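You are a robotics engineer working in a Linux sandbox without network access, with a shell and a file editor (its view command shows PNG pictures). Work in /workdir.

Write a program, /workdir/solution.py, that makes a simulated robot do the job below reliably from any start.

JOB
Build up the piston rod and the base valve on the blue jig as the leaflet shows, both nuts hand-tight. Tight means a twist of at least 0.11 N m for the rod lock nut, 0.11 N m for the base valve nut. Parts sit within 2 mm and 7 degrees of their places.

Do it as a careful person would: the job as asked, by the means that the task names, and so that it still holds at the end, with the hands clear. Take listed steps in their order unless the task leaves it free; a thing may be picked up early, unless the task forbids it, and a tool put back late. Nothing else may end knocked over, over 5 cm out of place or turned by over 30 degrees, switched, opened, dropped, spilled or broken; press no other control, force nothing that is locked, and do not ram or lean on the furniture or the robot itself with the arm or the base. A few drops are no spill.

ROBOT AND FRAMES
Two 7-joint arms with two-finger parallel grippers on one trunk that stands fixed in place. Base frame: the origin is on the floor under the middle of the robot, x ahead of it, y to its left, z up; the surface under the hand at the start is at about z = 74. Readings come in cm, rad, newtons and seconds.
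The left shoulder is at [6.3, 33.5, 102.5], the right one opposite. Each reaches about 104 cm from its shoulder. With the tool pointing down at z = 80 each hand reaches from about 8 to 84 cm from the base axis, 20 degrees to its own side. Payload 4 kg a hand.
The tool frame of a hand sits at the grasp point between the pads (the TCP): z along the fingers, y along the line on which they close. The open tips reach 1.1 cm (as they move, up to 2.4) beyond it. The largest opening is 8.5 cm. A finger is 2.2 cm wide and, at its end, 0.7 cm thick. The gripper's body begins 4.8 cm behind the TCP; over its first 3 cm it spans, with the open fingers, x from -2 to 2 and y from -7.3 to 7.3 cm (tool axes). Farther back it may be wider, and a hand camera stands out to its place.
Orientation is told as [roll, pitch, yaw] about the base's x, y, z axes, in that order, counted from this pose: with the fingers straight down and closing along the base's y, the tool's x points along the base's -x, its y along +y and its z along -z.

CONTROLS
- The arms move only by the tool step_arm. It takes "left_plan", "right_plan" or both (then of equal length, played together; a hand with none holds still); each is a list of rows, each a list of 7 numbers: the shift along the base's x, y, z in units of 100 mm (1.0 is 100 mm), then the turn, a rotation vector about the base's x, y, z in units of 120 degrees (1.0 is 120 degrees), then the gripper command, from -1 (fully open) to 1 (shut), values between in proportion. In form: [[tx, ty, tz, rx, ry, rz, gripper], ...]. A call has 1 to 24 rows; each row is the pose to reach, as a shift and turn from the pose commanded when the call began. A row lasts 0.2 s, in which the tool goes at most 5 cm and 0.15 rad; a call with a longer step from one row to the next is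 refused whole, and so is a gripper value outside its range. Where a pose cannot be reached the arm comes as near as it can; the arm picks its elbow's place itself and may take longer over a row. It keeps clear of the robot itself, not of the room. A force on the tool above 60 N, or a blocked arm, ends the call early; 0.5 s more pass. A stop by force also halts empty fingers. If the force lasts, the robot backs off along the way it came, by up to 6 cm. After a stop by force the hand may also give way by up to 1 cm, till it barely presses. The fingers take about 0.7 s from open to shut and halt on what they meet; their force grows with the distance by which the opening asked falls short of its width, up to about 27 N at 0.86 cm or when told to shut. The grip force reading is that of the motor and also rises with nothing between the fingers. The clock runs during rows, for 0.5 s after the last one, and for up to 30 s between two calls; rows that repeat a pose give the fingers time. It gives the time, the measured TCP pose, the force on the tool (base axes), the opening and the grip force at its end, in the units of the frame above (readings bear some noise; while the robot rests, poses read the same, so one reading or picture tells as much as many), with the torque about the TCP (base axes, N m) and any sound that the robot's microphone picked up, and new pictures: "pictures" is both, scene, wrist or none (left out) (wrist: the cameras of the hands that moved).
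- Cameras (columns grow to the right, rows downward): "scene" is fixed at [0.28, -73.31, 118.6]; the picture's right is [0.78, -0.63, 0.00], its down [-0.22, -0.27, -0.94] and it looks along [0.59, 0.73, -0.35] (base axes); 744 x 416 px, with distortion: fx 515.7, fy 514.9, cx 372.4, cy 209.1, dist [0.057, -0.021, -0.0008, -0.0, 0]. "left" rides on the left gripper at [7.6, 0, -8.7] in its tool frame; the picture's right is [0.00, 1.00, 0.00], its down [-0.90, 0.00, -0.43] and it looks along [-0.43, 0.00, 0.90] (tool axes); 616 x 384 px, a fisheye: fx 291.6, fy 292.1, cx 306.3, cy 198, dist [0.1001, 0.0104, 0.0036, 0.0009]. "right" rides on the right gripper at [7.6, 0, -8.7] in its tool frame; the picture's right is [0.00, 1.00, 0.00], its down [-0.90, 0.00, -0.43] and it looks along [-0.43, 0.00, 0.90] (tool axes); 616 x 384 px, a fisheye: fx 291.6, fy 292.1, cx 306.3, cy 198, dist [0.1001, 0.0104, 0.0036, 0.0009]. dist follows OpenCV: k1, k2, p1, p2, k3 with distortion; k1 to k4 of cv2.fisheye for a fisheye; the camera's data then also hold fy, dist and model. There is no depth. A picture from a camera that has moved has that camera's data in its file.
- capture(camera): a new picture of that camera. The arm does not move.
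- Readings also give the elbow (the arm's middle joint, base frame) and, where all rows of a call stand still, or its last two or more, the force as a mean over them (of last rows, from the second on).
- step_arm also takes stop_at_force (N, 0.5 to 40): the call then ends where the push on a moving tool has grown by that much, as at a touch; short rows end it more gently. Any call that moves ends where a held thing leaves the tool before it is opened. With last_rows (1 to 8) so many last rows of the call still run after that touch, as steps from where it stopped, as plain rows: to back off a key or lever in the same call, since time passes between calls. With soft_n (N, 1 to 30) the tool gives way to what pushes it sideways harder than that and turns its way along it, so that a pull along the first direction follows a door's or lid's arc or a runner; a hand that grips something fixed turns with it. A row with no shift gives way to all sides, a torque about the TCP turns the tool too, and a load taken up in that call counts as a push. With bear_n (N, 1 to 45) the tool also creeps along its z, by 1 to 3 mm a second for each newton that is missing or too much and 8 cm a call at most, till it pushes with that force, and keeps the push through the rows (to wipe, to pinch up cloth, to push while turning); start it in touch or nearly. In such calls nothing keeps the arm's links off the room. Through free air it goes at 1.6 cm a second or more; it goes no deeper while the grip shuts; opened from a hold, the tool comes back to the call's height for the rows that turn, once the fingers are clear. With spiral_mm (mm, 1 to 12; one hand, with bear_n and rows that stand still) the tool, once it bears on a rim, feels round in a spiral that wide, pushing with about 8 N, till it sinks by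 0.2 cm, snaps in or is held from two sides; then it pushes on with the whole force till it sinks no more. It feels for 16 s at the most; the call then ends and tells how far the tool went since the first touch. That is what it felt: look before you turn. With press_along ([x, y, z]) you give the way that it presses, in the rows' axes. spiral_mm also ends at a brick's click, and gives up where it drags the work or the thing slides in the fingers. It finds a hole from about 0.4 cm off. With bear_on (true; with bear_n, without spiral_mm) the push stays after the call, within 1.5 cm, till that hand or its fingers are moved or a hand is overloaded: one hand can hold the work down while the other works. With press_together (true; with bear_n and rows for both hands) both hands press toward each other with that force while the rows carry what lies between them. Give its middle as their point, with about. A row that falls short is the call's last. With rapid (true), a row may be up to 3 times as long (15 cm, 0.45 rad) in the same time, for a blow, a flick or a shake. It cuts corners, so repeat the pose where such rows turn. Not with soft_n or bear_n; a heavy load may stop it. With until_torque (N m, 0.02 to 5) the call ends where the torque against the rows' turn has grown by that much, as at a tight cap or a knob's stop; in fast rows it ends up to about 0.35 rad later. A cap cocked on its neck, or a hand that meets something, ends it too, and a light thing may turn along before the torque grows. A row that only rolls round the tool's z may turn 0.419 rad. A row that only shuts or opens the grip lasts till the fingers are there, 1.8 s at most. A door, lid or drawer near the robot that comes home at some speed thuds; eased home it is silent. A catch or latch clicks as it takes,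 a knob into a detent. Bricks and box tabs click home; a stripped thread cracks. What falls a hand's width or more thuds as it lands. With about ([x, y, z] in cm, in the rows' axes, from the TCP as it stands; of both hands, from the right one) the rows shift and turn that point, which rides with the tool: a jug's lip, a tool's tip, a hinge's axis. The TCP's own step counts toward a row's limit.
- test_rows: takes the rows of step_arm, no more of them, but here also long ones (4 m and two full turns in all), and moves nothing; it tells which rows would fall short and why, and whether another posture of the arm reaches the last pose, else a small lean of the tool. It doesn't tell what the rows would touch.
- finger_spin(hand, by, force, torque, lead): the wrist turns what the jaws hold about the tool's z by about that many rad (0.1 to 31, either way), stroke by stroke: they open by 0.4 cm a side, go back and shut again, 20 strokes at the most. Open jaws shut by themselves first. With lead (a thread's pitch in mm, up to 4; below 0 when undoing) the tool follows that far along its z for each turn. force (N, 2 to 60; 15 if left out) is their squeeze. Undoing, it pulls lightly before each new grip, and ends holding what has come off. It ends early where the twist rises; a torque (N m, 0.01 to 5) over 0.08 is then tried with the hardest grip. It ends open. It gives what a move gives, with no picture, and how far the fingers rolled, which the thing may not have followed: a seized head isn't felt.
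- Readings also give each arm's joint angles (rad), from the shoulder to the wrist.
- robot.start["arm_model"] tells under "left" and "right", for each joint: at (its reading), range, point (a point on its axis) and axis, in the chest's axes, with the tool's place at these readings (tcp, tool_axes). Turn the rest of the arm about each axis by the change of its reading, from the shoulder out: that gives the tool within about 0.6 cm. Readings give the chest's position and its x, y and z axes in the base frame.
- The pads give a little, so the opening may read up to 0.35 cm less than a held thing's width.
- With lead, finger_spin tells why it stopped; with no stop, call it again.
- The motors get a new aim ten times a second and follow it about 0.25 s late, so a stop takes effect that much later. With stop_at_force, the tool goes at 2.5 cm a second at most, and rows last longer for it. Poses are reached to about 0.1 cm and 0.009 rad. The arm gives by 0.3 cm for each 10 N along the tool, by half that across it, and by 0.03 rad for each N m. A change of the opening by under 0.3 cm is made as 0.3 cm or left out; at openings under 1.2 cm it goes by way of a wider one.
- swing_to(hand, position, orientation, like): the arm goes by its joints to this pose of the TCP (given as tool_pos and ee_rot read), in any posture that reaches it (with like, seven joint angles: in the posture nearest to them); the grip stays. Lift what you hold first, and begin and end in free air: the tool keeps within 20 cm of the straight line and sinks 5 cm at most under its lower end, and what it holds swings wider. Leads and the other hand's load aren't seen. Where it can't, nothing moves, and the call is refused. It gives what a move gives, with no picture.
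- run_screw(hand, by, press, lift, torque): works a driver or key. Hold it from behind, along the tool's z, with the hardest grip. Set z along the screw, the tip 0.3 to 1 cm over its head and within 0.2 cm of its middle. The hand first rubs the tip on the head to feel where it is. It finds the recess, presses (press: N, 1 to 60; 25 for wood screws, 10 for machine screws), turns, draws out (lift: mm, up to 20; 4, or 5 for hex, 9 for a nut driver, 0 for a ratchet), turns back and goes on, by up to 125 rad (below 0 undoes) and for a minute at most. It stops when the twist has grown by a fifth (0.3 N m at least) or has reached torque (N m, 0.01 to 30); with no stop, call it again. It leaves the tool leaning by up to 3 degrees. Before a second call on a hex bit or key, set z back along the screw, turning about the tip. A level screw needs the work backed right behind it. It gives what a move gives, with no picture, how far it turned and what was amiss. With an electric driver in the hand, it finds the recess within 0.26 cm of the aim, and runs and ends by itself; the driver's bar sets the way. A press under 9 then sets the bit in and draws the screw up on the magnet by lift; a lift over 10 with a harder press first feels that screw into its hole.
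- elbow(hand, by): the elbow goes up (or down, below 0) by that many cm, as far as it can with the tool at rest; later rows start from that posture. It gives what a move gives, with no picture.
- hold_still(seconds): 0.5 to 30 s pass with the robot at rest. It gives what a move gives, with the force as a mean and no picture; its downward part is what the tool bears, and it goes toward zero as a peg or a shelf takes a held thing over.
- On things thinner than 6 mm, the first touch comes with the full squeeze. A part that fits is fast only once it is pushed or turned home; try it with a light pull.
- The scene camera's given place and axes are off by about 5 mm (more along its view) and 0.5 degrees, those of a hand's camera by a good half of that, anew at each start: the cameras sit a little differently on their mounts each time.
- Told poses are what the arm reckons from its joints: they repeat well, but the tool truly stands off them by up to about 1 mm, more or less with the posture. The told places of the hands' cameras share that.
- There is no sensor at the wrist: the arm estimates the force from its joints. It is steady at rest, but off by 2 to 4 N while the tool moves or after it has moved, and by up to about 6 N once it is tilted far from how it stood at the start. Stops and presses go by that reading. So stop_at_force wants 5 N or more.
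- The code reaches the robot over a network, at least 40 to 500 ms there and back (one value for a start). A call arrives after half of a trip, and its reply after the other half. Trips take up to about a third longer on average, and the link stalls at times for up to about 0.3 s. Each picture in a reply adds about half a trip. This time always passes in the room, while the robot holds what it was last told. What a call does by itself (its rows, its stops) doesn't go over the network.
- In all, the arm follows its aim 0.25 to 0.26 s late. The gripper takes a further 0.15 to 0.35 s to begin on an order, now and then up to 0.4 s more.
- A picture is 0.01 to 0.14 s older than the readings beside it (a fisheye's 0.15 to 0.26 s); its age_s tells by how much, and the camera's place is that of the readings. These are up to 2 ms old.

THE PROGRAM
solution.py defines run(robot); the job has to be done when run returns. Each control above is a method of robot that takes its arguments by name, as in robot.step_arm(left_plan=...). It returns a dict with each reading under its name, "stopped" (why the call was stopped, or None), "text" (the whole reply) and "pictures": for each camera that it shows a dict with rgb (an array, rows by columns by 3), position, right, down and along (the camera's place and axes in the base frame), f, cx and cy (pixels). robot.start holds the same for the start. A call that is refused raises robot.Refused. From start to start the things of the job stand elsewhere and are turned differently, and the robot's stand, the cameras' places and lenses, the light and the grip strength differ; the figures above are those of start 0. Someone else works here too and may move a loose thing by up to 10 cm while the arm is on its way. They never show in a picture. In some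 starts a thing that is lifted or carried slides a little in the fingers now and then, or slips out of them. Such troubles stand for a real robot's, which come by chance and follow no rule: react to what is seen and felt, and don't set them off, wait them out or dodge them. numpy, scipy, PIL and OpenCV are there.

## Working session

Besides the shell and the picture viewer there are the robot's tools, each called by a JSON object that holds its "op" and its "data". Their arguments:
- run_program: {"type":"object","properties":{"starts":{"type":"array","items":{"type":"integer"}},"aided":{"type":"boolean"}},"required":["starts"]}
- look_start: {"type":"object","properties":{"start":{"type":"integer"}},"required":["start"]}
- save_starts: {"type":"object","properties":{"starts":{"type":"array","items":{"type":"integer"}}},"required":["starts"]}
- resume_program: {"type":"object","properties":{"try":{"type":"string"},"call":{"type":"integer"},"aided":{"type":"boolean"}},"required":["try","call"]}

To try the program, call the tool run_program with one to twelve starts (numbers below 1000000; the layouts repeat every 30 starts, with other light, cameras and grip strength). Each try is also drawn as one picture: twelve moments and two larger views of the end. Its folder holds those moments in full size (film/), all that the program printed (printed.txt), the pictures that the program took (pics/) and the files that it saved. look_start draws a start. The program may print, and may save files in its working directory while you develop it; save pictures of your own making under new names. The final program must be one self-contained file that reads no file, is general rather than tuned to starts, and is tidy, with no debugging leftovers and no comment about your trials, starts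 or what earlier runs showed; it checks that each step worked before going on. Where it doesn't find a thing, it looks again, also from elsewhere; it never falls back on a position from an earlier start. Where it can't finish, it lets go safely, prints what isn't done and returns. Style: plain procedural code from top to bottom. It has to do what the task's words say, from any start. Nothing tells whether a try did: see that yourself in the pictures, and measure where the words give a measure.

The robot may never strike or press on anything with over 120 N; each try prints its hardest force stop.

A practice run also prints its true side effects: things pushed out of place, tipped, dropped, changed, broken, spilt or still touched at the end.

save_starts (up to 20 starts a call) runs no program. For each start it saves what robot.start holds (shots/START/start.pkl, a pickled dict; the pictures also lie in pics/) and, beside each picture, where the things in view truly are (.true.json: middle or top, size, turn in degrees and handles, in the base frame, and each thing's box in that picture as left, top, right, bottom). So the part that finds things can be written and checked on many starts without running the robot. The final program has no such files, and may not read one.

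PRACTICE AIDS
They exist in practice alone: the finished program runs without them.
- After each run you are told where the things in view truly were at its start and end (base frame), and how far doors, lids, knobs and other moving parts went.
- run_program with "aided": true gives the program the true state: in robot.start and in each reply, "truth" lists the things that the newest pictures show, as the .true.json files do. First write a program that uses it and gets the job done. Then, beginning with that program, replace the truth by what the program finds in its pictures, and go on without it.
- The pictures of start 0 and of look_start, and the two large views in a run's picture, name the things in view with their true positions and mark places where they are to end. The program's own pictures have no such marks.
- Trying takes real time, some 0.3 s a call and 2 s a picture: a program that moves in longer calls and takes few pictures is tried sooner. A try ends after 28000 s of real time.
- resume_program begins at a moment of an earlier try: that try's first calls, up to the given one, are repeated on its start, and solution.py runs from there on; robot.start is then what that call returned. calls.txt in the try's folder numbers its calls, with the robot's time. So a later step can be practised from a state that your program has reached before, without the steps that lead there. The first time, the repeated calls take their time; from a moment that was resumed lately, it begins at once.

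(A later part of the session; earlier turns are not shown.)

```bash
cd /workdir/dev; cat p2_see.py
```

```text
# ---------------------------------------------------------------- finding things

def sample(view, points, columns=()):
    """The tones at these points, and where neither the fingers nor these columns (place, radius, top) hide them."""
    pixels = project(view, points).astype(np.float32)
    column, row = pixels[..., 0], pixels[..., 1]
    aside = np.abs(column - view["cx"])
    clear = (row > 3) & (aside < 300) & ((row < 215) | ((row < 330) & (aside < 11 * view["opening"] - 10)))
    x, y, z = np.moveaxis(points - view["place"], -1, 0)
    for xy, radius, top in columns:
        dx, dy = xy - view["place"][:2]
        share = np.clip((dx * x + dy * y) / (x ** 2 + y ** 2 + 1e-9), (top - view["place"][2]) / z, 1)
        clear &= np.hypot(dx - share * x, dy - share * y) > radius
    return cv2.remap(view["tone"], column, row, cv2.INTER_LINEAR), clear


def level_grid(centre, half, step, z):
    xs, ys = (c + np.arange(-round(h / step), round(h / step) + 1) * step for c, h in zip(centre, half))
    return np.stack(np.meshgrid(xs, ys, [z], indexing="ij"), -1)[:, :, 0]


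def fused(views, grid, columns):
    """Tones on the grid as the median of the three steepest views, and where any view shows it."""
    layers, slants = [], []
    for view in views:
        tone, clear = sample(view, grid, columns)
        ray = grid - view["place"]
        layers.append(tone)
        slants.append(np.where(clear, np.hypot(ray[..., 0], ray[..., 1]) / -ray[..., 2], 9))
    order = np.argsort(slants, axis=0)[:3]
    layers = np.take_along_axis(np.array(layers), order[..., None], 0)
    slants = np.take_along_axis(np.array(slants), order, 0)
    return np.median(np.where(slants[..., None] < 1.1, layers, layers[0]), axis=0), slants[0] < 1.1


def large_patches(mask):
    labels, _ = ndimage.label(mask)
    return (labels > 0) & (np.bincount(labels.ravel())[labels] * CELL ** 2 > 25)


def bare_bench(tone, seen):
    colour = np.hypot(tone[..., 0], tone[..., 1])
    green = ((colour < 0.1) & seen).astype(np.float32)
    light = cv2.GaussianBlur(tone[..., 2] * green, (0, 0), 14) / (cv2.GaussianBlur(green, (0, 0), 14) + 1e-3)
    odd = np.hypot(colour, 0.3 * (tone[..., 2] - light))
    return large_patches((cv2.GaussianBlur(odd, (0, 0), 1) < 0.15) & seen)


def bare_board(tone, seen):
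    return large_patches((np.hypot(tone[..., 0] - 0.35, tone[..., 1] - 0.09) < 0.15) & (tone[..., 2] > 0.15) & seen)


def on_plate(plate, along, across):
    middle, angle = plate
    return middle + along * heading(angle) + across * heading(angle + 90)


def beyond(points, plate, size):
    """How far the points lie outside the edge of a plate, given as its middle and heading."""
    offset = points[..., :2] - plate[0]
    return np.maximum(np.abs(offset @ heading(plate[1])) - size[0] / 2, np.abs(offset @ heading(plate[1] + 90)) - size[1] / 2)


def find_plate(mask, grid, size):
    """Middle and heading of the rectangle of this size that the mask fills best, or None."""
    around, coarse = level_grid((0, 0), (12.6, 12.6), 2 * CELL, 0), mask[::2, ::2].astype(np.float32)
    best, plate = 0.55, None
    for angle in range(0, 180, 2):
        edge = beyond(around, ((0, 0), angle), size)
        inner, outer = (edge < 0) & (edge > -1.5), (edge > 0) & (edge < 1.5)
        fill = cv2.filter2D(coarse, -1, inner / inner.sum() - outer / outer.sum())
        if fill.max() > best:
            best, plate = fill.max(), (grid[::2, ::2, :2].reshape(-1, 2)[fill.argmax()], angle)
    return plate


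def find_jig(tone, grid):
    """The blue plate, heading from the nest toward the rod's clamp, or None."""
    blue = (tone[..., 1] > 0.5) & (tone[..., 0] < 0.2)
    jig = find_plate(blue, grid, JIG_SIZE)
    if jig is None:
        return None
    ends = [beyond(grid, (on_plate(jig, along, 0), jig[1]), (4.5, 4.5)) < 0 for along in (4.5, -4.5)]
    return jig[0], jig[1] + (0 if tone[..., 2][ends[0]].mean() > tone[..., 2][ends[1]].mean() else 180)


def find_leaflet(bench, grid):
    """The x of the leaflet's foot and the y of its two ends, or None."""
    rows, columns = np.flatnonzero(bench.sum(axis=1) > 60), np.flatnonzero(bench.sum(axis=0) > 60)
    inner = np.s_[rows[0] + 15:rows[-1] - 15, columns[0] + 15:columns[-1] - 15]
    labels, count = ndimage.label(ndimage.binary_opening(~bench[inner], np.ones((3, 3)), iterations=18))
    best = None
    for label in np.unique(labels[-20:]):
        points = grid[inner][labels == label]
        if label and (best is None or len(points) > len(best)):
            best = points
    if best is None:
        return None
    foot = best[best[:, 0] < best[:, 0].min() + 2.5]
    return best[:, 0].min(), foot[:, 1].min(), foot[:, 1].max()


def pegs():
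    return [on_plate(now.board, along, across) for along in (-5.6, 0, 5.6) for across in (-2.8, 2.8)]


def post_place(post):
    return on_plate(now.jig, POSTS[post][0], 0)


def post_columns():
    """The rod's clamp and the two posts with all that goes onto them, as columns (place, radius, top)."""
    rod, bolt = post_place("rod"), post_place("bolt")
    return [(rod, 3.0, CLAMP_TOP), (rod, 2.0, POSTS["rod"][1]), (bolt, 1.9, POSTS["bolt"][1])]


def ground(points):
    """The height of the jig's plate, the disc board or the bench under these points."""
    on_jig, on_board = beyond(points, now.jig, JIG_SIZE) < -0.25, beyond(points, now.board, BOARD_SIZE) < -0.25
    return np.where(on_jig, JIG_TOP, np.where(on_board, BOARD_TOP, TABLE))


def small_things(tone, seen, bench, grid):
    """Spots that have the size of a part: each one's place, and its looks (radius, rim tones, core blueness)."""
    ground = bench | (beyond(grid, now.jig, JIG_SIZE) < 0.3) | (beyond(grid, now.board, BOARD_SIZE) < 0.3)
    depth = cv2.GaussianBlur(ndimage.distance_transform_edt(~ground) * CELL, (0, 0), 1)
    peaks = (depth == ndimage.maximum_filter(depth, 19)) & (depth > 0.5) & (depth < 2.7)
    spots = []
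    for i, j in np.argwhere(peaks):
        near = np.s_[max(i - 25, 0):i + 26, max(j - 25, 0):j + 26]
        places, radius = grid[near][..., :2], depth[i, j] + 0.1
        away = np.linalg.norm(places - grid[i, j, :2], axis=-1)
        if not seen[near][away < radius + 0.3].all() or ground[near][np.abs(away - radius - 0.7) < 0.15].mean() < 0.6:
            continue
        body = ~ground[near] & (away < radius + 0.4)
        xy, radius = places[body].mean(axis=0), np.sqrt(body.sum() / np.pi) * CELL
        away = np.linalg.norm(places - xy, axis=-1)
        rim = np.median(tone[near][(away > 0.45 * radius) & (away < 0.8 * radius)], axis=0)
        if all(np.linalg.norm(xy - other) > 1.4 for other, _ in spots):
            spots.append((xy, np.r_[radius, rim, tone[near][away < 0.4, 1].mean()]))
    return spots


def new_patches(tone, seen, bench, grid):
    """Place and tones of each patch of a part's size, in reach and off the leaflet, that was not there at first."""
    (foot, low, high), x, y = now.leaflet, grid[..., 0], grid[..., 1]
    top = cv2.fillConvexPoly(np.zeros(bench.shape, np.uint8), cv2.convexHull(np.argwhere(bench)[:, ::-1].astype(np.int32)), 1)
    new = (np.linalg.norm((tone - now.first_map) * [1, 1, 0.4], axis=-1) > 0.14) & seen & ~bench & ~bare_board(tone, seen)
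    new &= (top > 0) & (ndimage.distance_transform_edt(~bench) * CELL < 6) & (np.hypot(x - 6, np.abs(y) - 33) < 92)
    new &= (x < foot) | (np.maximum(low - y, y - high) > 0.5 * (x - foot))
    labels, _ = ndimage.label(ndimage.binary_opening(new, np.ones((3, 3))))
    areas = np.bincount(labels.ravel()) * CELL ** 2
    patches = [labels == label for label in np.flatnonzero((areas > 0.35) & (areas < 25))]
    return [(grid[patch][:, :2].mean(axis=0), np.median(tone[patch], axis=0)) for patch in patches]


def peg_tones(views, peg):
    """The tones of what sits on this peg, from that one of the steepest views which has the least glare."""
    ring = np.array([[[*peg + 0.7 * heading(angle), PEG_SEAT + 0.2] for angle in range(0, 360, 10)]])
    samples = [sample(view, ring, post_columns()) for view in sorted(views, key=lambda view: np.linalg.norm(view["place"][:2] - peg))]
    rims = [np.median(tone[0], axis=0) for tone, clear in samples if clear.all()]
    return min(rims[:3], key=lambda tone: tone[2], default=np.zeros(3))


def rings(view, centres, radii):
    """Tones on level circles round each centre, as centre x radius x direction x tone."""
    angles = np.arange(0, 360, 7.5)
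    offsets = np.r_[heading(angles), [0 * angles]].T * np.asarray(radii)[:, None, None]
    pixels = project(view, np.reshape(centres, (-1, 1, 3)) + offsets.reshape(-1, 3)).astype(np.float32)
    tone = cv2.remap(view["tone"], pixels[..., 0], pixels[..., 1], cv2.INTER_LINEAR)
    return tone.reshape(-1, len(radii), len(angles), 3)


def round_centre(view, guess, inner, outer, reach):
    """The point near the guess, at its height, round which edges between these radii run most evenly."""
    centre, radii = np.array(guess, float), np.arange(inner - 0.06, outer + 0.12, 0.06)
    for half, step in ((reach, 0.12), (0.12, 0.04), (0.04, 0.01)):
        centres = level_grid(centre[:2], (half, half), step, centre[2]).reshape(-1, 3)
        tone = rings(view, centres, radii) * [1, 1, 0.6]
        edges = tone[:, 2:] - tone[:, :-2]
        edges /= np.sqrt(1 + (edges ** 2).sum(axis=-1, keepdims=True) / 0.3 ** 2)
        centre = centres[(edges.mean(axis=2) ** 2).sum(axis=(1, 2)).argmax()]
    return centre


def screw_pixel(view, guess):
    """Where the picture shows the jig's screw that is near this point, or None."""
    centre = np.array(guess)
    for _ in range(5):
        grid = level_grid(centre[:2], (0.92, 0.92), 0.04, centre[2])
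        tone, clear = sample(view, grid)
        away, blue = np.linalg.norm(grid - centre, axis=-1), tone[..., 1] - tone[..., 0]
        plate, head = np.percentile(blue[away < 0.8], 75), np.percentile(blue[away < 0.6], 10)
        weight = np.clip(2 * (plate - blue) / (plate - head + 1e-3) - 0.5, 0, 1) * (away < 0.68)
        if not clear.all() or plate - head < 0.35 or not weight.any():
            return None
        centre = np.tensordot(weight, grid) / weight.sum()
    alone = np.percentile(blue[np.abs(away - 0.7) < 0.05], 5) > 0.6 * plate + 0.4 * head
    return project(view, centre) if alone and 0.35 < weight.sum() * 0.04 ** 2 < 1.0 else None


def screws_of(jig):
    return np.array([[*on_plate(jig, along, across), SCREW_TOP] for along in (-8.8, 8.8) for across in (-3.3, 3.3)])


def fit_mount(views):
    """The camera's mount and the jig's place that best explain where the views show its screws, or None."""
    def misses(values):
        screws = screws_of((values[6:8], values[8]))
        pixels = [project(mounted(view, values[:6]), screws[k]) - pixel for view, k, pixel in sightings]
        return np.r_[np.ravel(pixels), values[:3], values[3:6] * 50]

    values = np.r_[np.zeros(6), now.jig[0], now.jig[1]]
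    for _ in range(3):
        sightings = [(view, k, screw_pixel(mounted(view, values[:6]), screw))
                     for view in views for k, screw in enumerate(screws_of((values[6:8], values[8])))]
        sightings = [sighting for sighting in sightings if sighting[2] is not None]
        if len(sightings) < 4:
            return None
        fit = optimize.least_squares(misses, values, x_scale="jac", loss="soft_l1", f_scale=0.5)
        values = fit.x
    good = len(sightings) >= 10 and np.median(np.abs(fit.fun)) < 0.5
    return (values[:6], (values[6:8], values[8])) if good else None


def corner_heading(view, centre, radius):
    """Where a corner of the hexagon round this centre points."""
    tone = rings(view, centre, [radius - 0.06, radius, radius + 0.06, radius + 0.4])[0] * [1, 1, 0.4]
    inside = np.linalg.norm(tone[:3] - np.median(tone[3], axis=0), axis=-1).mean(axis=0)
    return np.degrees(np.angle(inside @ np.exp(6j * np.radians(np.arange(0, 360, 7.5))))) / 6


def part_centre(view, name, xy, foot, reach):
    part = PARTS[name]
    radii = POSTS["bolt"][2] if name == "valve bolt" else (0.35, part.size / 2 + 0.15)
    return round_centre(view, [*xy, foot + part.height], *radii, reach)[:2]


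def offset_of(view, name, xy, foot, reach):
    """How far an upright part stands from this place; a slanting view tells that only sideways."""
    offset, ray = part_centre(view, name, xy, foot, reach) - xy, xy - view["place"][:2]
    return offset - ray * (offset @ ray) / (ray @ ray) * (np.linalg.norm(ray) > 4.5)


def face_share(view, name, xy, foot, glare=0.0):
    """How much of the way round this place the picture shows the top of this part, whitened by up to so much glare."""
    part = PARTS[name]
    tone = rings(view, [*xy, foot + (0.7 if name == "valve bolt" else part.height)], [part.ring])[0, 0]
    red, blue, light = np.subtract(part.face, GREY)
    logs = np.log(np.exp([light + red, light + blue, light]) + np.linspace(0, glare, 15)[:, None])
    faces = np.c_[logs[:, :2] - logs[:, 2:], logs[:, 2]] + GREY
    return (np.linalg.norm((tone[:, None] - faces) * [1, 1, 0.4], axis=-1).min(axis=1) < 0.25).mean()


# ---------------------------------------------------------------- telling how a part lies

def sections(name):
    part = PARTS[name]
    return ONE_WAY.get(name, (part.height, part.size, part.size))


def circle(width, height, toward, lean):
    """Points round a part's axis, which leans from upright toward a heading."""
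    side, ahead, (cos, sin) = np.r_[heading(toward + 90), 0], np.r_[heading(toward), 0], heading(lean)
    up = np.array([0, 0, 1])
    return heading(np.arange(0, 360, 15)).T * width / 2 @ [cos * ahead - sin * up, side] + height * (sin * ahead + cos * up)


def bulk_height(name):
    """About how high over its foot a part's centre of mass lies."""
    base = sections(name)[0]
    return base / 2 + (PARTS[name].height - base) / 3


def leaning(toward, lean):
    """The same lie, told with a lean between 0 and 180."""
    return wrap(toward + 180 * (wrap(lean) < 0)), abs(wrap(lean))


def rims(name, toward, lean):
    """Four circles that outline a part, counted from the middle of its widest section."""
    part, (base, neck, top) = PARTS[name], sections(name)
    outline = (part.size, 0), (part.size, base), (neck, base), (top, part.height)
    return np.array([circle(width, height - base / 2, toward, lean) for width, height in outline])


def resting(outline, xy):
    """Where the middle of the widest section is when a part with this outline rests at this place."""
    return np.array([*xy, (ground(outline + [*xy, 0]) - outline[..., 2]).max()])


def standing_out(view, grid, name, columns):
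    """How clearly each point of the grid may belong to this part, not to the ground; where edges run; what is in sight."""
    (tone, clear), blue = sample(view, grid, columns), PARTS[name].spot[1] < 0.1
    odd = tone @ np.float32([-0.3, 0.7, 0] if blue else [1, -0.3, 0]) - 0.2 * np.minimum(tone[..., 2], 0)
    edge = beyond(grid, now.jig, JIG_SIZE) if blue else beyond(grid, now.board, BOARD_SIZE)
    plate = (edge < -0.3) & (odd > 0.2) & clear
    if plate.sum() > 300:
        unlike = np.linalg.norm((tone - np.median(tone[plate], axis=0)) * [1, 1, 0.4], axis=-1)
        odd = np.where(edge < 0.6, np.minimum(odd, unlike), odd)
    odd = cv2.morphologyEx((np.clip(odd / 0.12 - 0.7, 0, 1) * clear).astype(np.float32), cv2.MORPH_OPEN, np.ones((3, 3)))
    solid = ndimage.binary_fill_holes(ndimage.binary_closing(odd > 0.5, iterations=2))
    slope = np.linalg.norm(np.array(np.gradient(tone * [1, 1, 0.6], axis=(0, 1))), axis=(0, 3))
    return np.maximum(odd, ndimage.binary_erosion(solid)).astype(np.float32), np.tanh(slope / 0.08), clear.astype(np.uint8)


def silhouette(view, grid, points):
    """The cells of the grid that the view shows covered by a part with these rims."""
    ray = points - view["place"]
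    flat = view["place"] + ray * (grid[0, 0, 2] - view["place"][2]) / ray[..., 2:]
    cells = ((flat - grid[0, 0])[..., 1::-1] / (grid[1, 0, 0] - grid[0, 0, 0]) * 16).astype(np.int32)
    shape = np.zeros(grid.shape[:2], np.uint8)
    for first in range(0, len(cells), 2):
        cv2.fillConvexPoly(shape, cv2.convexHull(cells[first:first + 2].reshape(-1, 2)), 1, shift=4)
    return shape


def outline_match(shape, mask, edges, clear):
    """How well a view shows something inside the shape, nothing just outside, and an edge between; how much of it is in sight."""
    band = cv2.getStructuringElement(cv2.MORPH_ELLIPSE, (7, 7))
    areas = shape, shape - cv2.erode(shape, band), cv2.dilate(shape, band) - shape
    inside, inner, outer = (cv2.mean(mask, area & clear)[0] for area in areas)
    edge = cv2.mean(edges, (shape - cv2.erode(shape, band[2:5, 2:5])) & clear)[0]
    return (0.3 * inside + 0.7 * inner - outer + edge) / 2, cv2.mean(clear, areas[2])[0]


def shows_mark(views, name, xy):
    """Whether a part that lies flat shows the ring of its top."""
    (ring, plain, channel, contrast), foot = MARKS[name], float(ground(xy))
    centres = [[*part_centre(view, name, xy, foot, 0.36), foot + PARTS[name].height] for view in views]
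    tone = np.mean([rings(view, centre, (ring, plain))[0, ..., channel] for view, centre in zip(views, centres)], axis=(0, 2))
    return (tone[0] - tone[1]) / contrast > 0.45


def fit_outline(views, name, guess, columns, least):
    """Where the part lies near this place, toward what heading and by how much it leans; None if it matches too badly."""
    def lie_of(values):
        toward, lean = values[2:] * 40
        return values[:2] - circle(0, bulk_height(name) - sections(name)[0] / 2, toward, lean)[0, :2], toward, lean

    def shapes(values, count=4):
        xy, toward, lean = lie_of(values)
        outline = rims(name, toward, lean)
        outline += resting(outline, xy)
        return [silhouette(view, grid, outline[:count]) for view in views]

    def mismatch(values):
        matches, shown = np.transpose([outline_match(shape, *mask) for shape, mask in zip(shapes(values), masks)])
        return -matches @ shown / max(shown.sum(), 0.5 * len(views))

    def improved(values, step, tries):
        simplex = values + np.vstack([np.zeros(4), step * np.eye(4)])
        return optimize.minimize(mismatch, values, method="Nelder-Mead", options=dict(initial_simplex=simplex, maxfev=tries))

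    grid = level_grid(guess, (6, 6), 0.07, float(ground(guess)) + 0.5)
    masks = [standing_out(view, grid, name, columns) for view in views]
    away = np.linalg.norm(grid[..., :2] - guess, axis=-1)
    filled = cv2.GaussianBlur(np.mean(masks, axis=0)[0], (0, 0), PARTS[name].size / 0.25) * np.exp(-(away / 5) ** 2)
    start = grid.reshape(-1, 3)[filled.argmax(), :2]
    lies = [(0, 0), (0, 180), *product(range(0, 360, 90), [45]), *product(range(0, 360, 45), [100])]
    fits = sorted((improved(np.r_[start, np.divide(lie, 40)], 0.4, 70) for lie in lies), key=lambda fit: fit.fun)
    best = min((improved(fit.x, 0.2, 160) for fit in fits[:4]), key=lambda fit: fit.fun)
    if -best.fun < least:
        return None
    inside = [sample(view, grid)[0][shape & mask[2] > 0] for view, shape, mask in zip(views, shapes(best.x, 2), masks)]
    if np.linalg.norm((np.median(np.vstack(inside), axis=0) - PARTS[name].spot[1:4]) * [1, 1, 0.5]) > 0.36:
        return None
    xy, toward, lean = lie_of(best.x)
    return xy, *leaning(toward, lean)
```

```bash
cd /workdir/dev; cat p3_plan.py; cat tail.py; cat tr.sh; cat an2.py
```

```text
# ---------------------------------------------------------------- choosing poses

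def finger_reach(width):
    return np.sqrt(5.749 ** 2 - (width / 2 - 0.57) ** 2) - 3.3


def grip_point(width, tilt):
    """Where a part's axis passes between the pads, level with their lowest corners, in the tool's frame."""
    ahead = 1.1 * max(1 - tilt / 38, 0) * heading(tilt)
    return np.array([ahead[0] - 1.1, 0.0, finger_reach(width) + ahead[1]])


def pose_for(xy, z, azimuth, tilt, width):
    """The pose that puts the grip point at this place."""
    return pose_with(grip_point(width, tilt), np.array([*xy, z]), azimuth, tilt)


def hand_spheres(width):
    """Spheres (x, y, z, radius in the tool's frame) that cover the fingers, gripper, camera and wrist."""
    tip, half = finger_reach(width), width / 2
    chains = [((0, 0, -9.5, 4.2), (0, 0, -31, 5.2), 8), ((-3.6, 0, -8.8, 2.2), (-3.6, 0, -10.2, 2.2), 2),
              ((4, 0, -12, 1.3), (8.3, 0, -10, 2.1), 4), ((6.8, -3.2, -15.3, 2.2), (6.8, 3.2, -15.3, 2.2), 4)]
    for side in (-1, 1):
        knuckle, joint = (0, side * (half + 1.1), tip - 4, 1.4), (0, side * 5.6, -6.3, 1.8)
        chains += [((x, side * (half + 0.35), tip - 0.3, 0.45), knuckle, 7) for x in (-0.8, 0, 0.8)]
        chains += [(knuckle, joint, 6), (joint, (0, 0, -7, 2.5), 4)]
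    return np.vstack([np.linspace(*chain) for chain in chains])


def block(xy, top, radius=0.0, half=(0.0, 0.0), angle=0.0):
    """A thing that stands on the bench, as an upright box with rounded corners."""
    return [*xy, *half, *heading(angle), radius, top]


def gaps(spheres, blocks):
    """The gap between each sphere (x, y, z, radius) and each block."""
    spheres, blocks = np.array(spheres)[:, None], np.array(blocks)
    dx, dy = spheres[..., 0] - blocks[:, 0], spheres[..., 1] - blocks[:, 1]
    along = np.abs(dx * blocks[:, 4] + dy * blocks[:, 5]) - blocks[:, 2]
    across = np.abs(dy * blocks[:, 4] - dx * blocks[:, 5]) - blocks[:, 3]
    aside = np.maximum(np.hypot(np.maximum(along, 0), np.maximum(across, 0)) - blocks[:, 6], 0)
    return np.hypot(aside, np.maximum(spheres[..., 2] - blocks[:, 7], 0)) - spheres[..., 3]


def clearance(hand, poses, width, blocks, load=0.0):
    """The least gap between the blocks and the hand, the forearm or a load of this radius, at any of these poses."""
    local, spheres = np.vstack([hand_spheres(width), [-0.5, 0, finger_reach(width) - 0.5, load]]), []
    for pose in poses:
        axes = tool_axes(*pose[3:])
        spheres.append(np.c_[pose[:3] + local[:, :3] @ axes.T, local[:, 3]])
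        spheres.append(np.linspace([*(pose[:3] - 31 * axes[:, 2]), 5.5], [*arm_posture(hand, pose)[2], 5.5], 7))
    return gaps(np.vstack(spheres), blocks).min()


def strain(hand, pose):
    """How awkward a pose is for the arm; infinite where it is out of reach."""
    joints, span, _ = arm_posture(hand, pose)
    if not 28 < span < 72.6 or abs(joints[5]) > 1.92 or abs(joints[6]) > 2.8 or abs(joints[0]) > 2:
        return np.inf
    return 0.3 * joints[6] ** 2 + 0.3 * joints[5] ** 2 + 0.02 * (max(span - 62, 0) ** 2 + max(38 - span, 0) ** 2)


def blocks_for(hand, but=None):
    """All that this hand has to keep clear of, without the post or the thing that it is going to and what that lies on."""
    (foot, low, high), goal = now.leaflet, getattr(but, "xy", np.zeros(2))
    blocks = [block((foot + k + 10, (low + high) / 2), TABLE + 2.2 * k + 2.5, 0, (10.5, (high - low) / 2 + 0.7))
              for k in range(12)]
    blocks += [block(plate[0], top, 0, np.divide(size, 2), plate[1]) for plate, size, top in
               ((now.jig, JIG_SIZE, JIG_TOP), (now.board, BOARD_SIZE, BOARD_TOP)) if ground(goal) != top]
    blocks += [block(peg, PEG_TOP, 0.55) for peg in pegs() if np.linalg.norm(peg - goal) > 0.7]
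    blocks += [block(screw[:2], SCREW_TOP + 0.2, 0.5) for screw in screws_of(now.jig)]
    blocks += [block(post_place("rod"), CLAMP_TOP, 0, (2.4, 2.4), now.jig[1]), block(rest_pose(hand)[:2] * [1, -1], 150, 9)]
    stacked = [("rod", POSTS["rod"][1], 0.6), ("nest", POSTS["nest"][1], 1.6)]
    stacked += [(post, TABLE + seat + PARTS[name].height, PARTS[name].size / 2) for name, post, seat in now.done]
    blocks += [block(post_place(post), top, radius) for post, top, radius in stacked
               if but not in list(POSTS) or POSTS[post][0] != POSTS[but][0]]
    for thing in now.things:
        size, height = PARTS[thing.name][:2]
        if thing.lean != 0:
            size, height = size + height, max(size, height)
        if thing is not but:
            blocks.append(block(thing.xy, thing.foot + height, size / 2))
    return blocks


def way_cost(hand, way, widths, blocks):
    """What speaks against a way whose stretches are gone with these openings; infinite where it is barred."""
    cost = max(strain(hand, pose) for pose in way[1:])
    if not np.isfinite(cost + strain(hand, way[0])):
        return np.inf
    gap = min(clearance(hand, np.linspace(start, end, 4), width, blocks) for start, end, width in zip(way, way[1:], widths))
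    return cost + 2 * max(2.2 - gap, 0) ** 2 if gap > 0.1 else np.inf


def above(xy, pose):
    """The pose that has the camera straight over this place, as high and turned as in the given pose."""
    return camera_over(*xy, pose[2] + (tool_axes(*pose[3:]) @ CAMERA_PLACE)[2], *pose[3:])


def lift_for(thing):
    """How far above a thing's foot the pads' corners can take it."""
    return max(PARTS[thing.name].lift, float(ground(thing.xy)) - thing.foot)


def way_to_bench(hand, thing, point, azimuth, tilt, plumb_view=False):
    """Entry, viewing pose, hover and grip that bring this point of the tool to a thing that stands upright."""
    grip, hover = (pose_with(point, np.array([*thing.xy, z]), azimuth, tilt) for z in (thing.foot + lift_for(thing), HOVER))
    viewing = above(thing.xy, hover) if plumb_view else hover
    return [entry_over(hand, viewing), viewing, hover, grip]


def way_between(hand, start, goal, width, load):
    """A free way for a load that keeps low over the bench, with one corner at which it changes height; or None."""
    (low, high), blocks = sorted((start, goal), key=lambda pose: pose[2]), blocks_for(hand)
    corners = [low[:2]] + [high[:2] + away * heading(angle) for away in (6, 11, 17, 24) for angle in range(0, 360, 30)]
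    corners.sort(key=lambda xy: 0.4 * np.linalg.norm(xy - low[:2]) + np.linalg.norm(xy - high[:2]))
    needed = np.clip(clearance(hand, [start, goal], width, blocks, load) - 0.1, 0.1, 1.2)
    for xy in corners:
        way = [np.r_[xy, start[2], high[3:]], np.r_[xy, goal[2], high[3:]], goal]
        poses = line_through([start, *way], 2, 5)
        if all(np.isfinite(strain(hand, pose)) for pose in poses) and clearance(hand, poses, width, blocks, load) > needed:
            return way
    return None


def release_height(step):
    """How low the pads' corners go before the part is let go."""
    part, top, seat = PARTS[step[0]], POSTS[step[1]][1], TABLE + step[2]
    return seat + part.lift if step[1] == "nest" else max(seat + max(part.lift, 0) + 0.25, top - 12)


def way_to_post(hand, step, xy, azimuth, tilt):
    """Entry, a pose short of the post, a pose over it, and the pose where the part is let go."""
    part = PARTS[step[0]]
    over = pose_for(xy, POSTS[step[1]][1] + max(part.lift, 0) + 0.8, azimuth, tilt, part.width)
    short = shifted(over, *-6 * heading(azimuth), 0.5)
    return [entry_over(hand, short), short, over, pose_for(xy, release_height(step), azimuth, tilt, part.width)]


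def post_cost(hand, step, azimuth, tilt, blocks):
    way = way_to_post(hand, step, post_place(step[1]), azimuth, tilt)
    if step[0].endswith("nut"):
        stroke = [np.r_[way[-1][:3], azimuth + turn, 0] for turn in range(-120, 61, 15)]
        spin = arm_posture(hand, way[-1])[0][6] + SIDE[hand] * np.radians([-60, 120])
        if np.abs(spin).max() > 2.75 or clearance(hand, stroke, 3, blocks) < 0.5:
            return np.inf
    return way_cost(hand, way, [PARTS[step[0]].width + 1.2] * 3, blocks)


def hands_for(step, tilt):
    """The hands that can do a step with this tilt."""
    return [hand for hand in SIDE if any(np.isfinite(post_cost(hand, step, azimuth, tilt, blocks_for(hand, step[1])))
                                         for azimuth in range(-90, 91, 10))]


def tilts_for(step):
    """Nuts are turned with the hand as upright as the reach allows; a long way down the rod needs a leaning hand."""
    name, post, seat = step
    if name == "cone spring":
        return 0, 4, 7
    if not name.endswith("nut"):
        return (38, 33, 44, 50) if post == "rod" and TABLE + seat < SHOULDER else (38, 30, 46, 22)
    return [next((tilt for tilt in (0, 1.5, 3) if hands_for(step, tilt)), 4.5)]


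def spares_for(thing):
    """By how much the jaws may be wider than the thing as they go down; the cone spring is wedged between them."""
    return (0,) if thing.name == "cone spring" and thing.lean == 0 else (0.9, 0.5)


def is_barred(thing, hand, azimuth, tilt):
    """Whether a grip like this one has failed before."""
    return any(hand == other and abs(wrap(azimuth - pose[3])) < 25 and abs(tilt - pose[4]) < 10 for other, pose in thing.barred)


def choose(things, tilts, step=None):
    """The best thing, hand, tilt and azimuths with which to take one of the things and to do the step, or None."""
    best, plan, azimuths, width = np.inf, None, np.arange(0, 360, 10), PARTS[things[0].name].width
    for tilt, hand in product(tilts, SIDE):
        blocks, asides = blocks_for(hand, step and step[1]), (0, -0.55, 0.55) if step is None and tilt == 0 else (0,)
        puts = np.array([post_cost(hand, step, wrap(now.jig[1] + 90 + a), tilt, blocks) if step else 0 for a in azimuths])
        for thing, azimuth, spare, aside in product(things, azimuths, spares_for(things[0]), asides):
            hexagon = step is not None and thing.corner is not None
            if hexagon and tilt < 5 and azimuth % 60:
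                continue
            fitting = np.where((azimuths - azimuth) % 60 == 0, puts, np.inf) if hexagon and tilt > 5 else puts
            cost = fitting.min() + 0.15 * abs(tilt - tilts[0]) + 0.3 * (hand != now.hand) + 4 * (spare < 0.9) + 8 * abs(aside)
            azimuth, point = wrap(azimuth + (thing.corner or 0)), grip_point(width, tilt) + [aside, 0, 0]
            if cost < best and not is_barred(thing, hand, azimuth, tilt):
                way = way_to_bench(hand, thing, point, azimuth, tilt, step is not None)
                cost += way_cost(hand, way, (width + 3, width + spare, width + spare), blocks_for(hand, thing))
                if cost < best:
                    best, plan = cost, SimpleNamespace(
                        thing=thing, hand=hand, way=way, take=azimuth, put=wrap(now.jig[1] + 90 + azimuths[fitting.argmin()]),
                        tilt=tilt, width=width, spare=spare, point=point, lift=lift_for(thing),
                        rest=max(lift_for(thing), 0.06), lie=(0, 0))
    return plan


def choose_views(xy):
    """The hand and the poses from which this place is best seen from above and from all sides."""
    best, choice = np.inf, (None, [])
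    for z, back, hand, azimuth in product((92, 100, 112), (0, 0.45), SIDE, range(-120, 121, 30)):
        blocks, shifts = blocks_for(hand), (z - TABLE) * np.array([heading(azimuth), heading(azimuth + 90)])
        if 0.8 * z + 8 * back >= best:
            continue
        poses = [camera_over(*xy + np.dot((ahead - back, aside), shifts), z, azimuth, min(tilt + 50 * back, 56))
                 for ahead, aside, tilt in ((0, 0, 15), (-0.75, 0, 52), (0, 0.7, 12), (0, -0.7, 12), (0.5, 0, -12))]
        costs = np.array([way_cost(hand, [entry_over(hand, poses[0]), poses[0], pose], (WIDE, WIDE), blocks) for pose in poses])
        cost = np.minimum(costs, 8).sum() + 0.8 * z + 8 * back
        if cost < best and np.isfinite(costs[0]):
            best, choice = cost, (hand, [pose for pose, cost in zip(poses, costs) if np.isfinite(cost)])
    return choice


def turns_for(thing):
    """Ways to turn a fallen thing, the cheapest first: cost, azimuth, width, how far up from the widest section it is
    taken, the tilts for taking it and for laying it down, its lean as it is let go, and how it then comes to lie."""
    part, (base, _, top) = PARTS[thing.name], sections(thing.name)
    period, slack = 360 if thing.name in ONE_WAY else 180, 0.9 * np.degrees(np.arctan2(part.size / 2, bulk_height(thing.name))) - 8
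    width, level = (top, 2.25) if thing.name == "valve bolt" else (part.size, 0)
    grips = [(thing.toward, thing.lean), (thing.toward + 180, -thing.lean)]
    if thing.lean % 180 == 0:
        grips = [(azimuth, lean) for azimuth in range(0, 360, 30) for lean in {thing.lean, -thing.lean}]
    turns, delay = set(), 6 * thing.moves
    for (azimuth, lean), first, most in product(grips, range(-52, 69, 8), (40, 52, 60, 68)):
        goals = [(0, 0, slack), (0, np.copysign(period, lean), slack), (24 + delay, lean, 1)]
        if abs(lean) > 125:
            goals.append((12 + delay, np.copysign(ON_SIDE.get(thing.name, 93), lean), 10))
        for cost, goal, allowed in goals:
            last = np.clip(first + lean - goal, 8 - most, 8 + most)
            left = lean - last + first
            if abs(left - goal) < allowed:
                cost += 4 * (abs(left - goal) / allowed) ** 2
                turns.add((cost, azimuth, width, level, first, last, left, (0, goal % period)))
        if abs(abs(lean) - 90) < 30:
            turns.add((26 + delay, azimuth + 90, part.height, (part.height - base) / 2, first, first, abs(lean), (-90, lean)))
    return sorted(turns)


def headroom(point, width, tilt):
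    """How high over the ground a point between the pads has to be for the pads' corners and the hand to stay above it."""
    body, (cos, sin) = hand_spheres(width)[:18], heading(tilt)
    corner = (finger_reach(width) - point[2]) * cos + point[0] * sin + 1.1 * abs(sin)
    return max(corner, (body[:, 3] + 0.5 + (body[:, 2] - point[2]) * cos - (body[:, 0] - point[0]) * sin).max())


def choose_turn(thing, best=np.inf):
    """The best way to take a thing however it lies, and to lay it down upright or else nearer to that; or None."""
    (size, height), plan, blocks = PARTS[thing.name][:2], None, {hand: blocks_for(hand, thing) for hand in SIDE}
    middle = resting(rims(thing.name, thing.toward, thing.lean), thing.xy)
    axis = circle(0, 1, thing.toward, thing.lean)[0]
    for (effort, azimuth, width, level, first, last, lean, lie), hand in product(turns_for(thing), SIDE):
        place = middle + level * axis
        if effort >= best or is_barred(thing, hand, azimuth, first):
            continue
        if np.isinf(strain(hand, pose_for(place[:2], place[2], azimuth, first, width))):
            continue
        depth = level * heading(lean)[0] - rims(thing.name, 0, lean)[..., 2].min()
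        for back, aside, spare in product((1, 0.5, 0.2), (0, -0.45, 0.45, -0.85, 0.85), (1.1, 0.6)):
            point = np.array([aside, 0, finger_reach(width) - back])
            rest = max(headroom(point, width, last), depth) + 0.1
            cost = effort + (2 + 4 * height / size) * (rest - depth) + abs(aside) + 0.2 / back + 3 * (spare < 1)
            if cost < best and headroom(point, width, first) < place[2] - ground(place) - 0.1:
                grip = pose_with(point, place, wrap(azimuth), first)
                way = [entry_over(hand, grip), shifted(grip, dz=5), grip]
                cost += way_cost(hand, way, [width + spare] * 2, blocks[hand])
                if cost < best:
                    best, plan = cost, SimpleNamespace(thing=thing, hand=hand, way=way, tilt=last, width=width,
                                                       spare=spare, point=point, lift=None, rest=rest, lie=lie)
    return plan


def choose_place(plan):
    """Where to lay the held part so that the work can go on from there: the thing as it will lie and the way to it, or None."""
    hand, here, step = plan.hand, pose_of(plan.hand), now.todo[0]
    blocks, places = blocks_for(hand), level_grid((54, 0), (20, 52), 4, TABLE).reshape(-1, 3)
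    room = gaps(np.c_[places, 0 * places[:, 0]], blocks + [block(plan.thing.xy, TABLE, 1)]).min(axis=1)
    stretch = {side: np.maximum(np.abs(np.linalg.norm(places[:, :2] - [6, 33 * SIDE[side]], axis=1) - 52) - 10, 0) for side in SIDE}
    fitters = hands_for(step, tilts_for(step)[0]) or [hand]
    costs = 0.12 * np.linalg.norm(places[:, :2] - here[:2], axis=1) - 2 * np.minimum(room, 9) + 99 * (room < 2.5)
    costs += stretch[hand] + np.min([stretch[side] for side in fitters], axis=0)
    fallback = None
    for place in places[np.argsort(costs)[:40]]:
        downs = [pose_with(plan.point, place + [0, 0, plan.rest], wrap(here[3] + turn), plan.tilt) for turn in range(-160, 181, 20)]
        ways = [[entry_over(hand, down), shifted(down, dz=5), down] for down in downs]
        efforts = np.array([way_cost(hand, way, [plan.width + 1.2] * 2, blocks) + abs(wrap(way[2][3] - here[3])) / 30 for way in ways])
        for index in np.argsort(efforts)[:min(np.isfinite(efforts).sum(), 6 if plan.lie[1] else 1)]:
            thing = new_thing(plan.thing.name, place[:2], TABLE, 0)
            thing.toward, thing.lean = leaning(downs[index][3] + plan.lie[0], plan.lie[1])
            if choose([thing], tilts_for(step), step) if thing.lean == 0 else choose_turn(thing, 12 + 12 * (thing.lean > 135)):
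                return thing, ways[index]
            fallback = fallback or (thing, ways[index])
    return fallback


# ======== dev only
import pickle as _pk, traceback as _tb
np.set_printoptions(precision=2,suppress=True,linewidth=250,legacy='1.25')
_LOG=[]; _TR=[]; _ST=[]; _N=[0]; _TRUTH=[None]; _TARGET=[None]
def _s(x):
    if isinstance(x,dict): return 'view' if 'rgb' in x else 'dict'
    if isinstance(x,SimpleNamespace) and hasattr(x,'take'): return f'<{x.thing.name} {x.thing.xy} {x.hand} t{x.tilt} {x.take:.0f}/{x.put:.0f} post {getattr(x,"post",None)}>'
    if isinstance(x,SimpleNamespace) and hasattr(x,'way'): return f'<turn {x.thing.name} {x.hand} grip {x.way[-1]} -> t{x.tilt:.0f} w{x.width} pt {x.point} rest {x.rest:.2f}>'
    if isinstance(x,SimpleNamespace) and hasattr(x,'lean'): return f'<{x.name} {x.xy} foot {x.foot:.1f} lean {_s(x.lean)} to {x.toward:.0f}>'
    if isinstance(x,SimpleNamespace): return '<'+' '.join(f'{k}={_s(v)}' for k,v in vars(x).items())+'>'
    if isinstance(x,(list,tuple)): return '('+','.join(_s(v) for v in x[:8])+')'
    if isinstance(x,(float,np.floating)): return '%.2f'%x
    return str(x)
def _t(s): _TR.append('%4d %6.1f %s%s'%(_N[0],now.reply['clock'],' '*len(_ST),s))
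def _true(name,xy):
    return ' '.join(f"{t['name']} {t['centre']} yaw {t['yaw']} tilt {t.get('tilt')}" for t in (_TRUTH[0] or []) if np.hypot(*np.subtract(t['centre'][:2],xy))<3.5)
def _wrap(n,enter=False):
    f=globals()[n]
    def g(*a,**k):
        if enter: _t(f'>{n} {_s(a)}')
        _ST.append(n)
        if n=='inspect': _TARGET[0]=(a[0].name,a[0].xy.copy(),_N[0])
        try: r=f(*a,**k)
        finally: _ST.pop()
        _t(f'{n} {"" if enter else _s(a)} -> {_s(r) if n!="survey" else ""}')
        if n=='take_stock': _t('stock '+' '.join(f'{t.name}{t.xy}{"" if t.lean==0 else t.lean}' for t in now.things)+f' board {_s(now.board)} leaflet {_s(now.leaflet)}')
        if n=='fit_outline': _t('truth '+_true(a[1],a[2]))
        if n=='carry': h=a[0].hand; _t(f'elbow off {np.array(now.reply[h+"_elbow"])-arm_posture(h,pose_of(h))[2]} joints {now.reply[h+"_joint angles"]-arm_posture(h,pose_of(h))[0]}')
        return r
    globals()[n]=g
for _n in ('fit','take','set_down','wedge','thread_on','screw_on','grasp','survey','inspect','put_on'): _wrap(_n,True)
for _n in ('choose','fit_mount','take_stock','sight','part_centre','face_share','corner_heading','offset_in_hand','ease_past','holds','strangers_near','carry','way_between','choose_turn','choose_place','fit_outline'): _wrap(_n)
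_look=look
def look(hand):
    v=_look(hand); _LOG.append(dict({k:x for k,x in v.items() if k not in('rgb','tone')},clock=now.reply['clock'],call=_N[0],truth=_TRUTH[0],tag=_ST[-1] if _ST else '',step=now.todo[0] if now.todo else None,sighted=dict(now.sighted),jig=getattr(now,'jig',None),board=getattr(now,'board',None),mount=dict(now.mount),target=_TARGET[0],sum=int(v['rgb'].astype(np.int64).sum()))); return v
_lower=lower
def lower(hand,pose,step,force):
    ok=_lower(hand,pose,step,force)
    if not ok or _ST[-1:]==['wedge']: _t(f'lower{"" if ok else "!"} {hand} want {pose} at {pose_of(hand)} F {now.reply[hand+"_ft_force"]} w {opening(hand)} g {now.reply[hand+"_finger_force"]} {(now.reply["stopped"] or "")[:70]}')
    return ok
_move=move
def move(hand,*t,**k):
    ok=_move(hand,*t,**k)
    if not ok: _t(f'move! {hand} want {np.array(t[-1])} at {pose_of(hand)} F {now.reply[hand+"_ft_force"]} w {opening(hand)} {(now.reply["stopped"] or "")[:110]}')
    return ok
class _Robot:
    def __init__(s,r): s.r=r; s.Refused=r.Refused; s.start=r.start
    def __getattr__(s,n):
        def g(**k):
            _N[0]+=1
            try: r=getattr(s.r,n)(**k)
            except s.Refused as e: _t(f'REFUSED {n} {str(k)[:200]} {str(e)[:300]}'); raise
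            _TRUTH[0]=r.pop('truth',None)
            x=[l for l in r['text'].split('\n') if l and not l.startswith(('left_','right_','chest','clock','left joints','right joints','stopped in'))]
            if n=='finger_spin': h=k['hand']; _t(f'spin {r[h+"_tool_pos"]} yaw {np.degrees(r[h+"_ee_rot"][2]):.0f} F {r[h+"_ft_force"]} w {r[h+"_gripper_width"]} {x}'[:300])
            elif x and not k.get('pictures'): _t(f'text {n} {x}'[:300])
            elif n!='step_arm' and r['stopped']: _t(f'stopped {n} {r["stopped"]}')
            return r
        return g
_run=run
def run(robot):
    try: _run(_Robot(robot))
    except Exception: print(_tb.format_exc()[-900:])
    finally:
        _pk.dump(_LOG,open('views.pkl','wb')); open('trace.txt','w').write('\n'.join(_TR)+'\n')
#!/bin/bash
# tr.sh RUN_START from to [width]
awk -v a=$2 -v b=$3 '$1>=a && $1<=b' /workdir/runs/$1/trace.txt | grep -v "way_between\|elbow\|strangers\|choose (\|sight\|part_centre\|survey\|take_stock\|inspect  ->\|choose_place\|,12) ->\|,24) ->\|take  ->\|set_down  ->" | sed 's/post \[[^]]*\]//; s/(view[,view]*)//; s/  */ /g; s/<turn [^>]*>[^>]*>,//' | cut -c1-${4:-200}
import sys,re,glob,numpy as np
# per-step story of all steps that had a drop or a failure
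for d in sorted(glob.glob(f'/workdir/runs/{sys.argv[1]}_*')):
    L=open(d+'/trace.txt').read().split('\n'); steps=[]
    for l in L:
        m=re.search(r'>fit \(\((.*?),',l)
        if m: steps.append([m[1],l.split()[0],[]])
        if not steps: continue
        o=steps[-1][2]
        if ' DROP ' in l: m=re.search(r'(carry|over) \[(.*)\]',l); p=[float(x) for x in m[2].split()]; o.append(f'DROP{m[1][0]}{p[2]-76:.0f}')
        elif 'left the tool' in l: o.append('SLIP')
        elif '>survey' in l: o.append('S')
        elif 'fit_outline' in l:
            r=l.split('->')[-1]; n=[float(x) for x in re.findall(r'-?\d+\.?\d*',r)]; o.append('I-' if not n else f'I({n[0]:.0f},{n[1]:.0f},{n[3]:.0f})')
        elif re.match(r' *\d+ +\S+  +choose_turn',l) and not l.rstrip().split('->')[0].rstrip().endswith(('12)','24)')): o.append('T!' if l.endswith('None') else 'T')
        elif 'grasp  -> False' in l: o.append('g!')
        elif '>set_down' in l: o.append('d')
        elif 'thread_on  -> False' in l or 'screw_on  -> False' in l: o.append('on!')
        elif 'REFUSED' in l: o.append('R')
        elif 'move!' in l: o.append('m!')
        elif 'way_between' in l and l.endswith('None'): o.append('high')
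        elif ' fit  -> False' in l: o.append('FAIL')
    print(d[-3:],' | '.join(f"{n.split()[-1] if 'disc' not in n else n[:5]}@{c} "+' '.join(o) for n,c,o in steps if o and o!=['d']))
```

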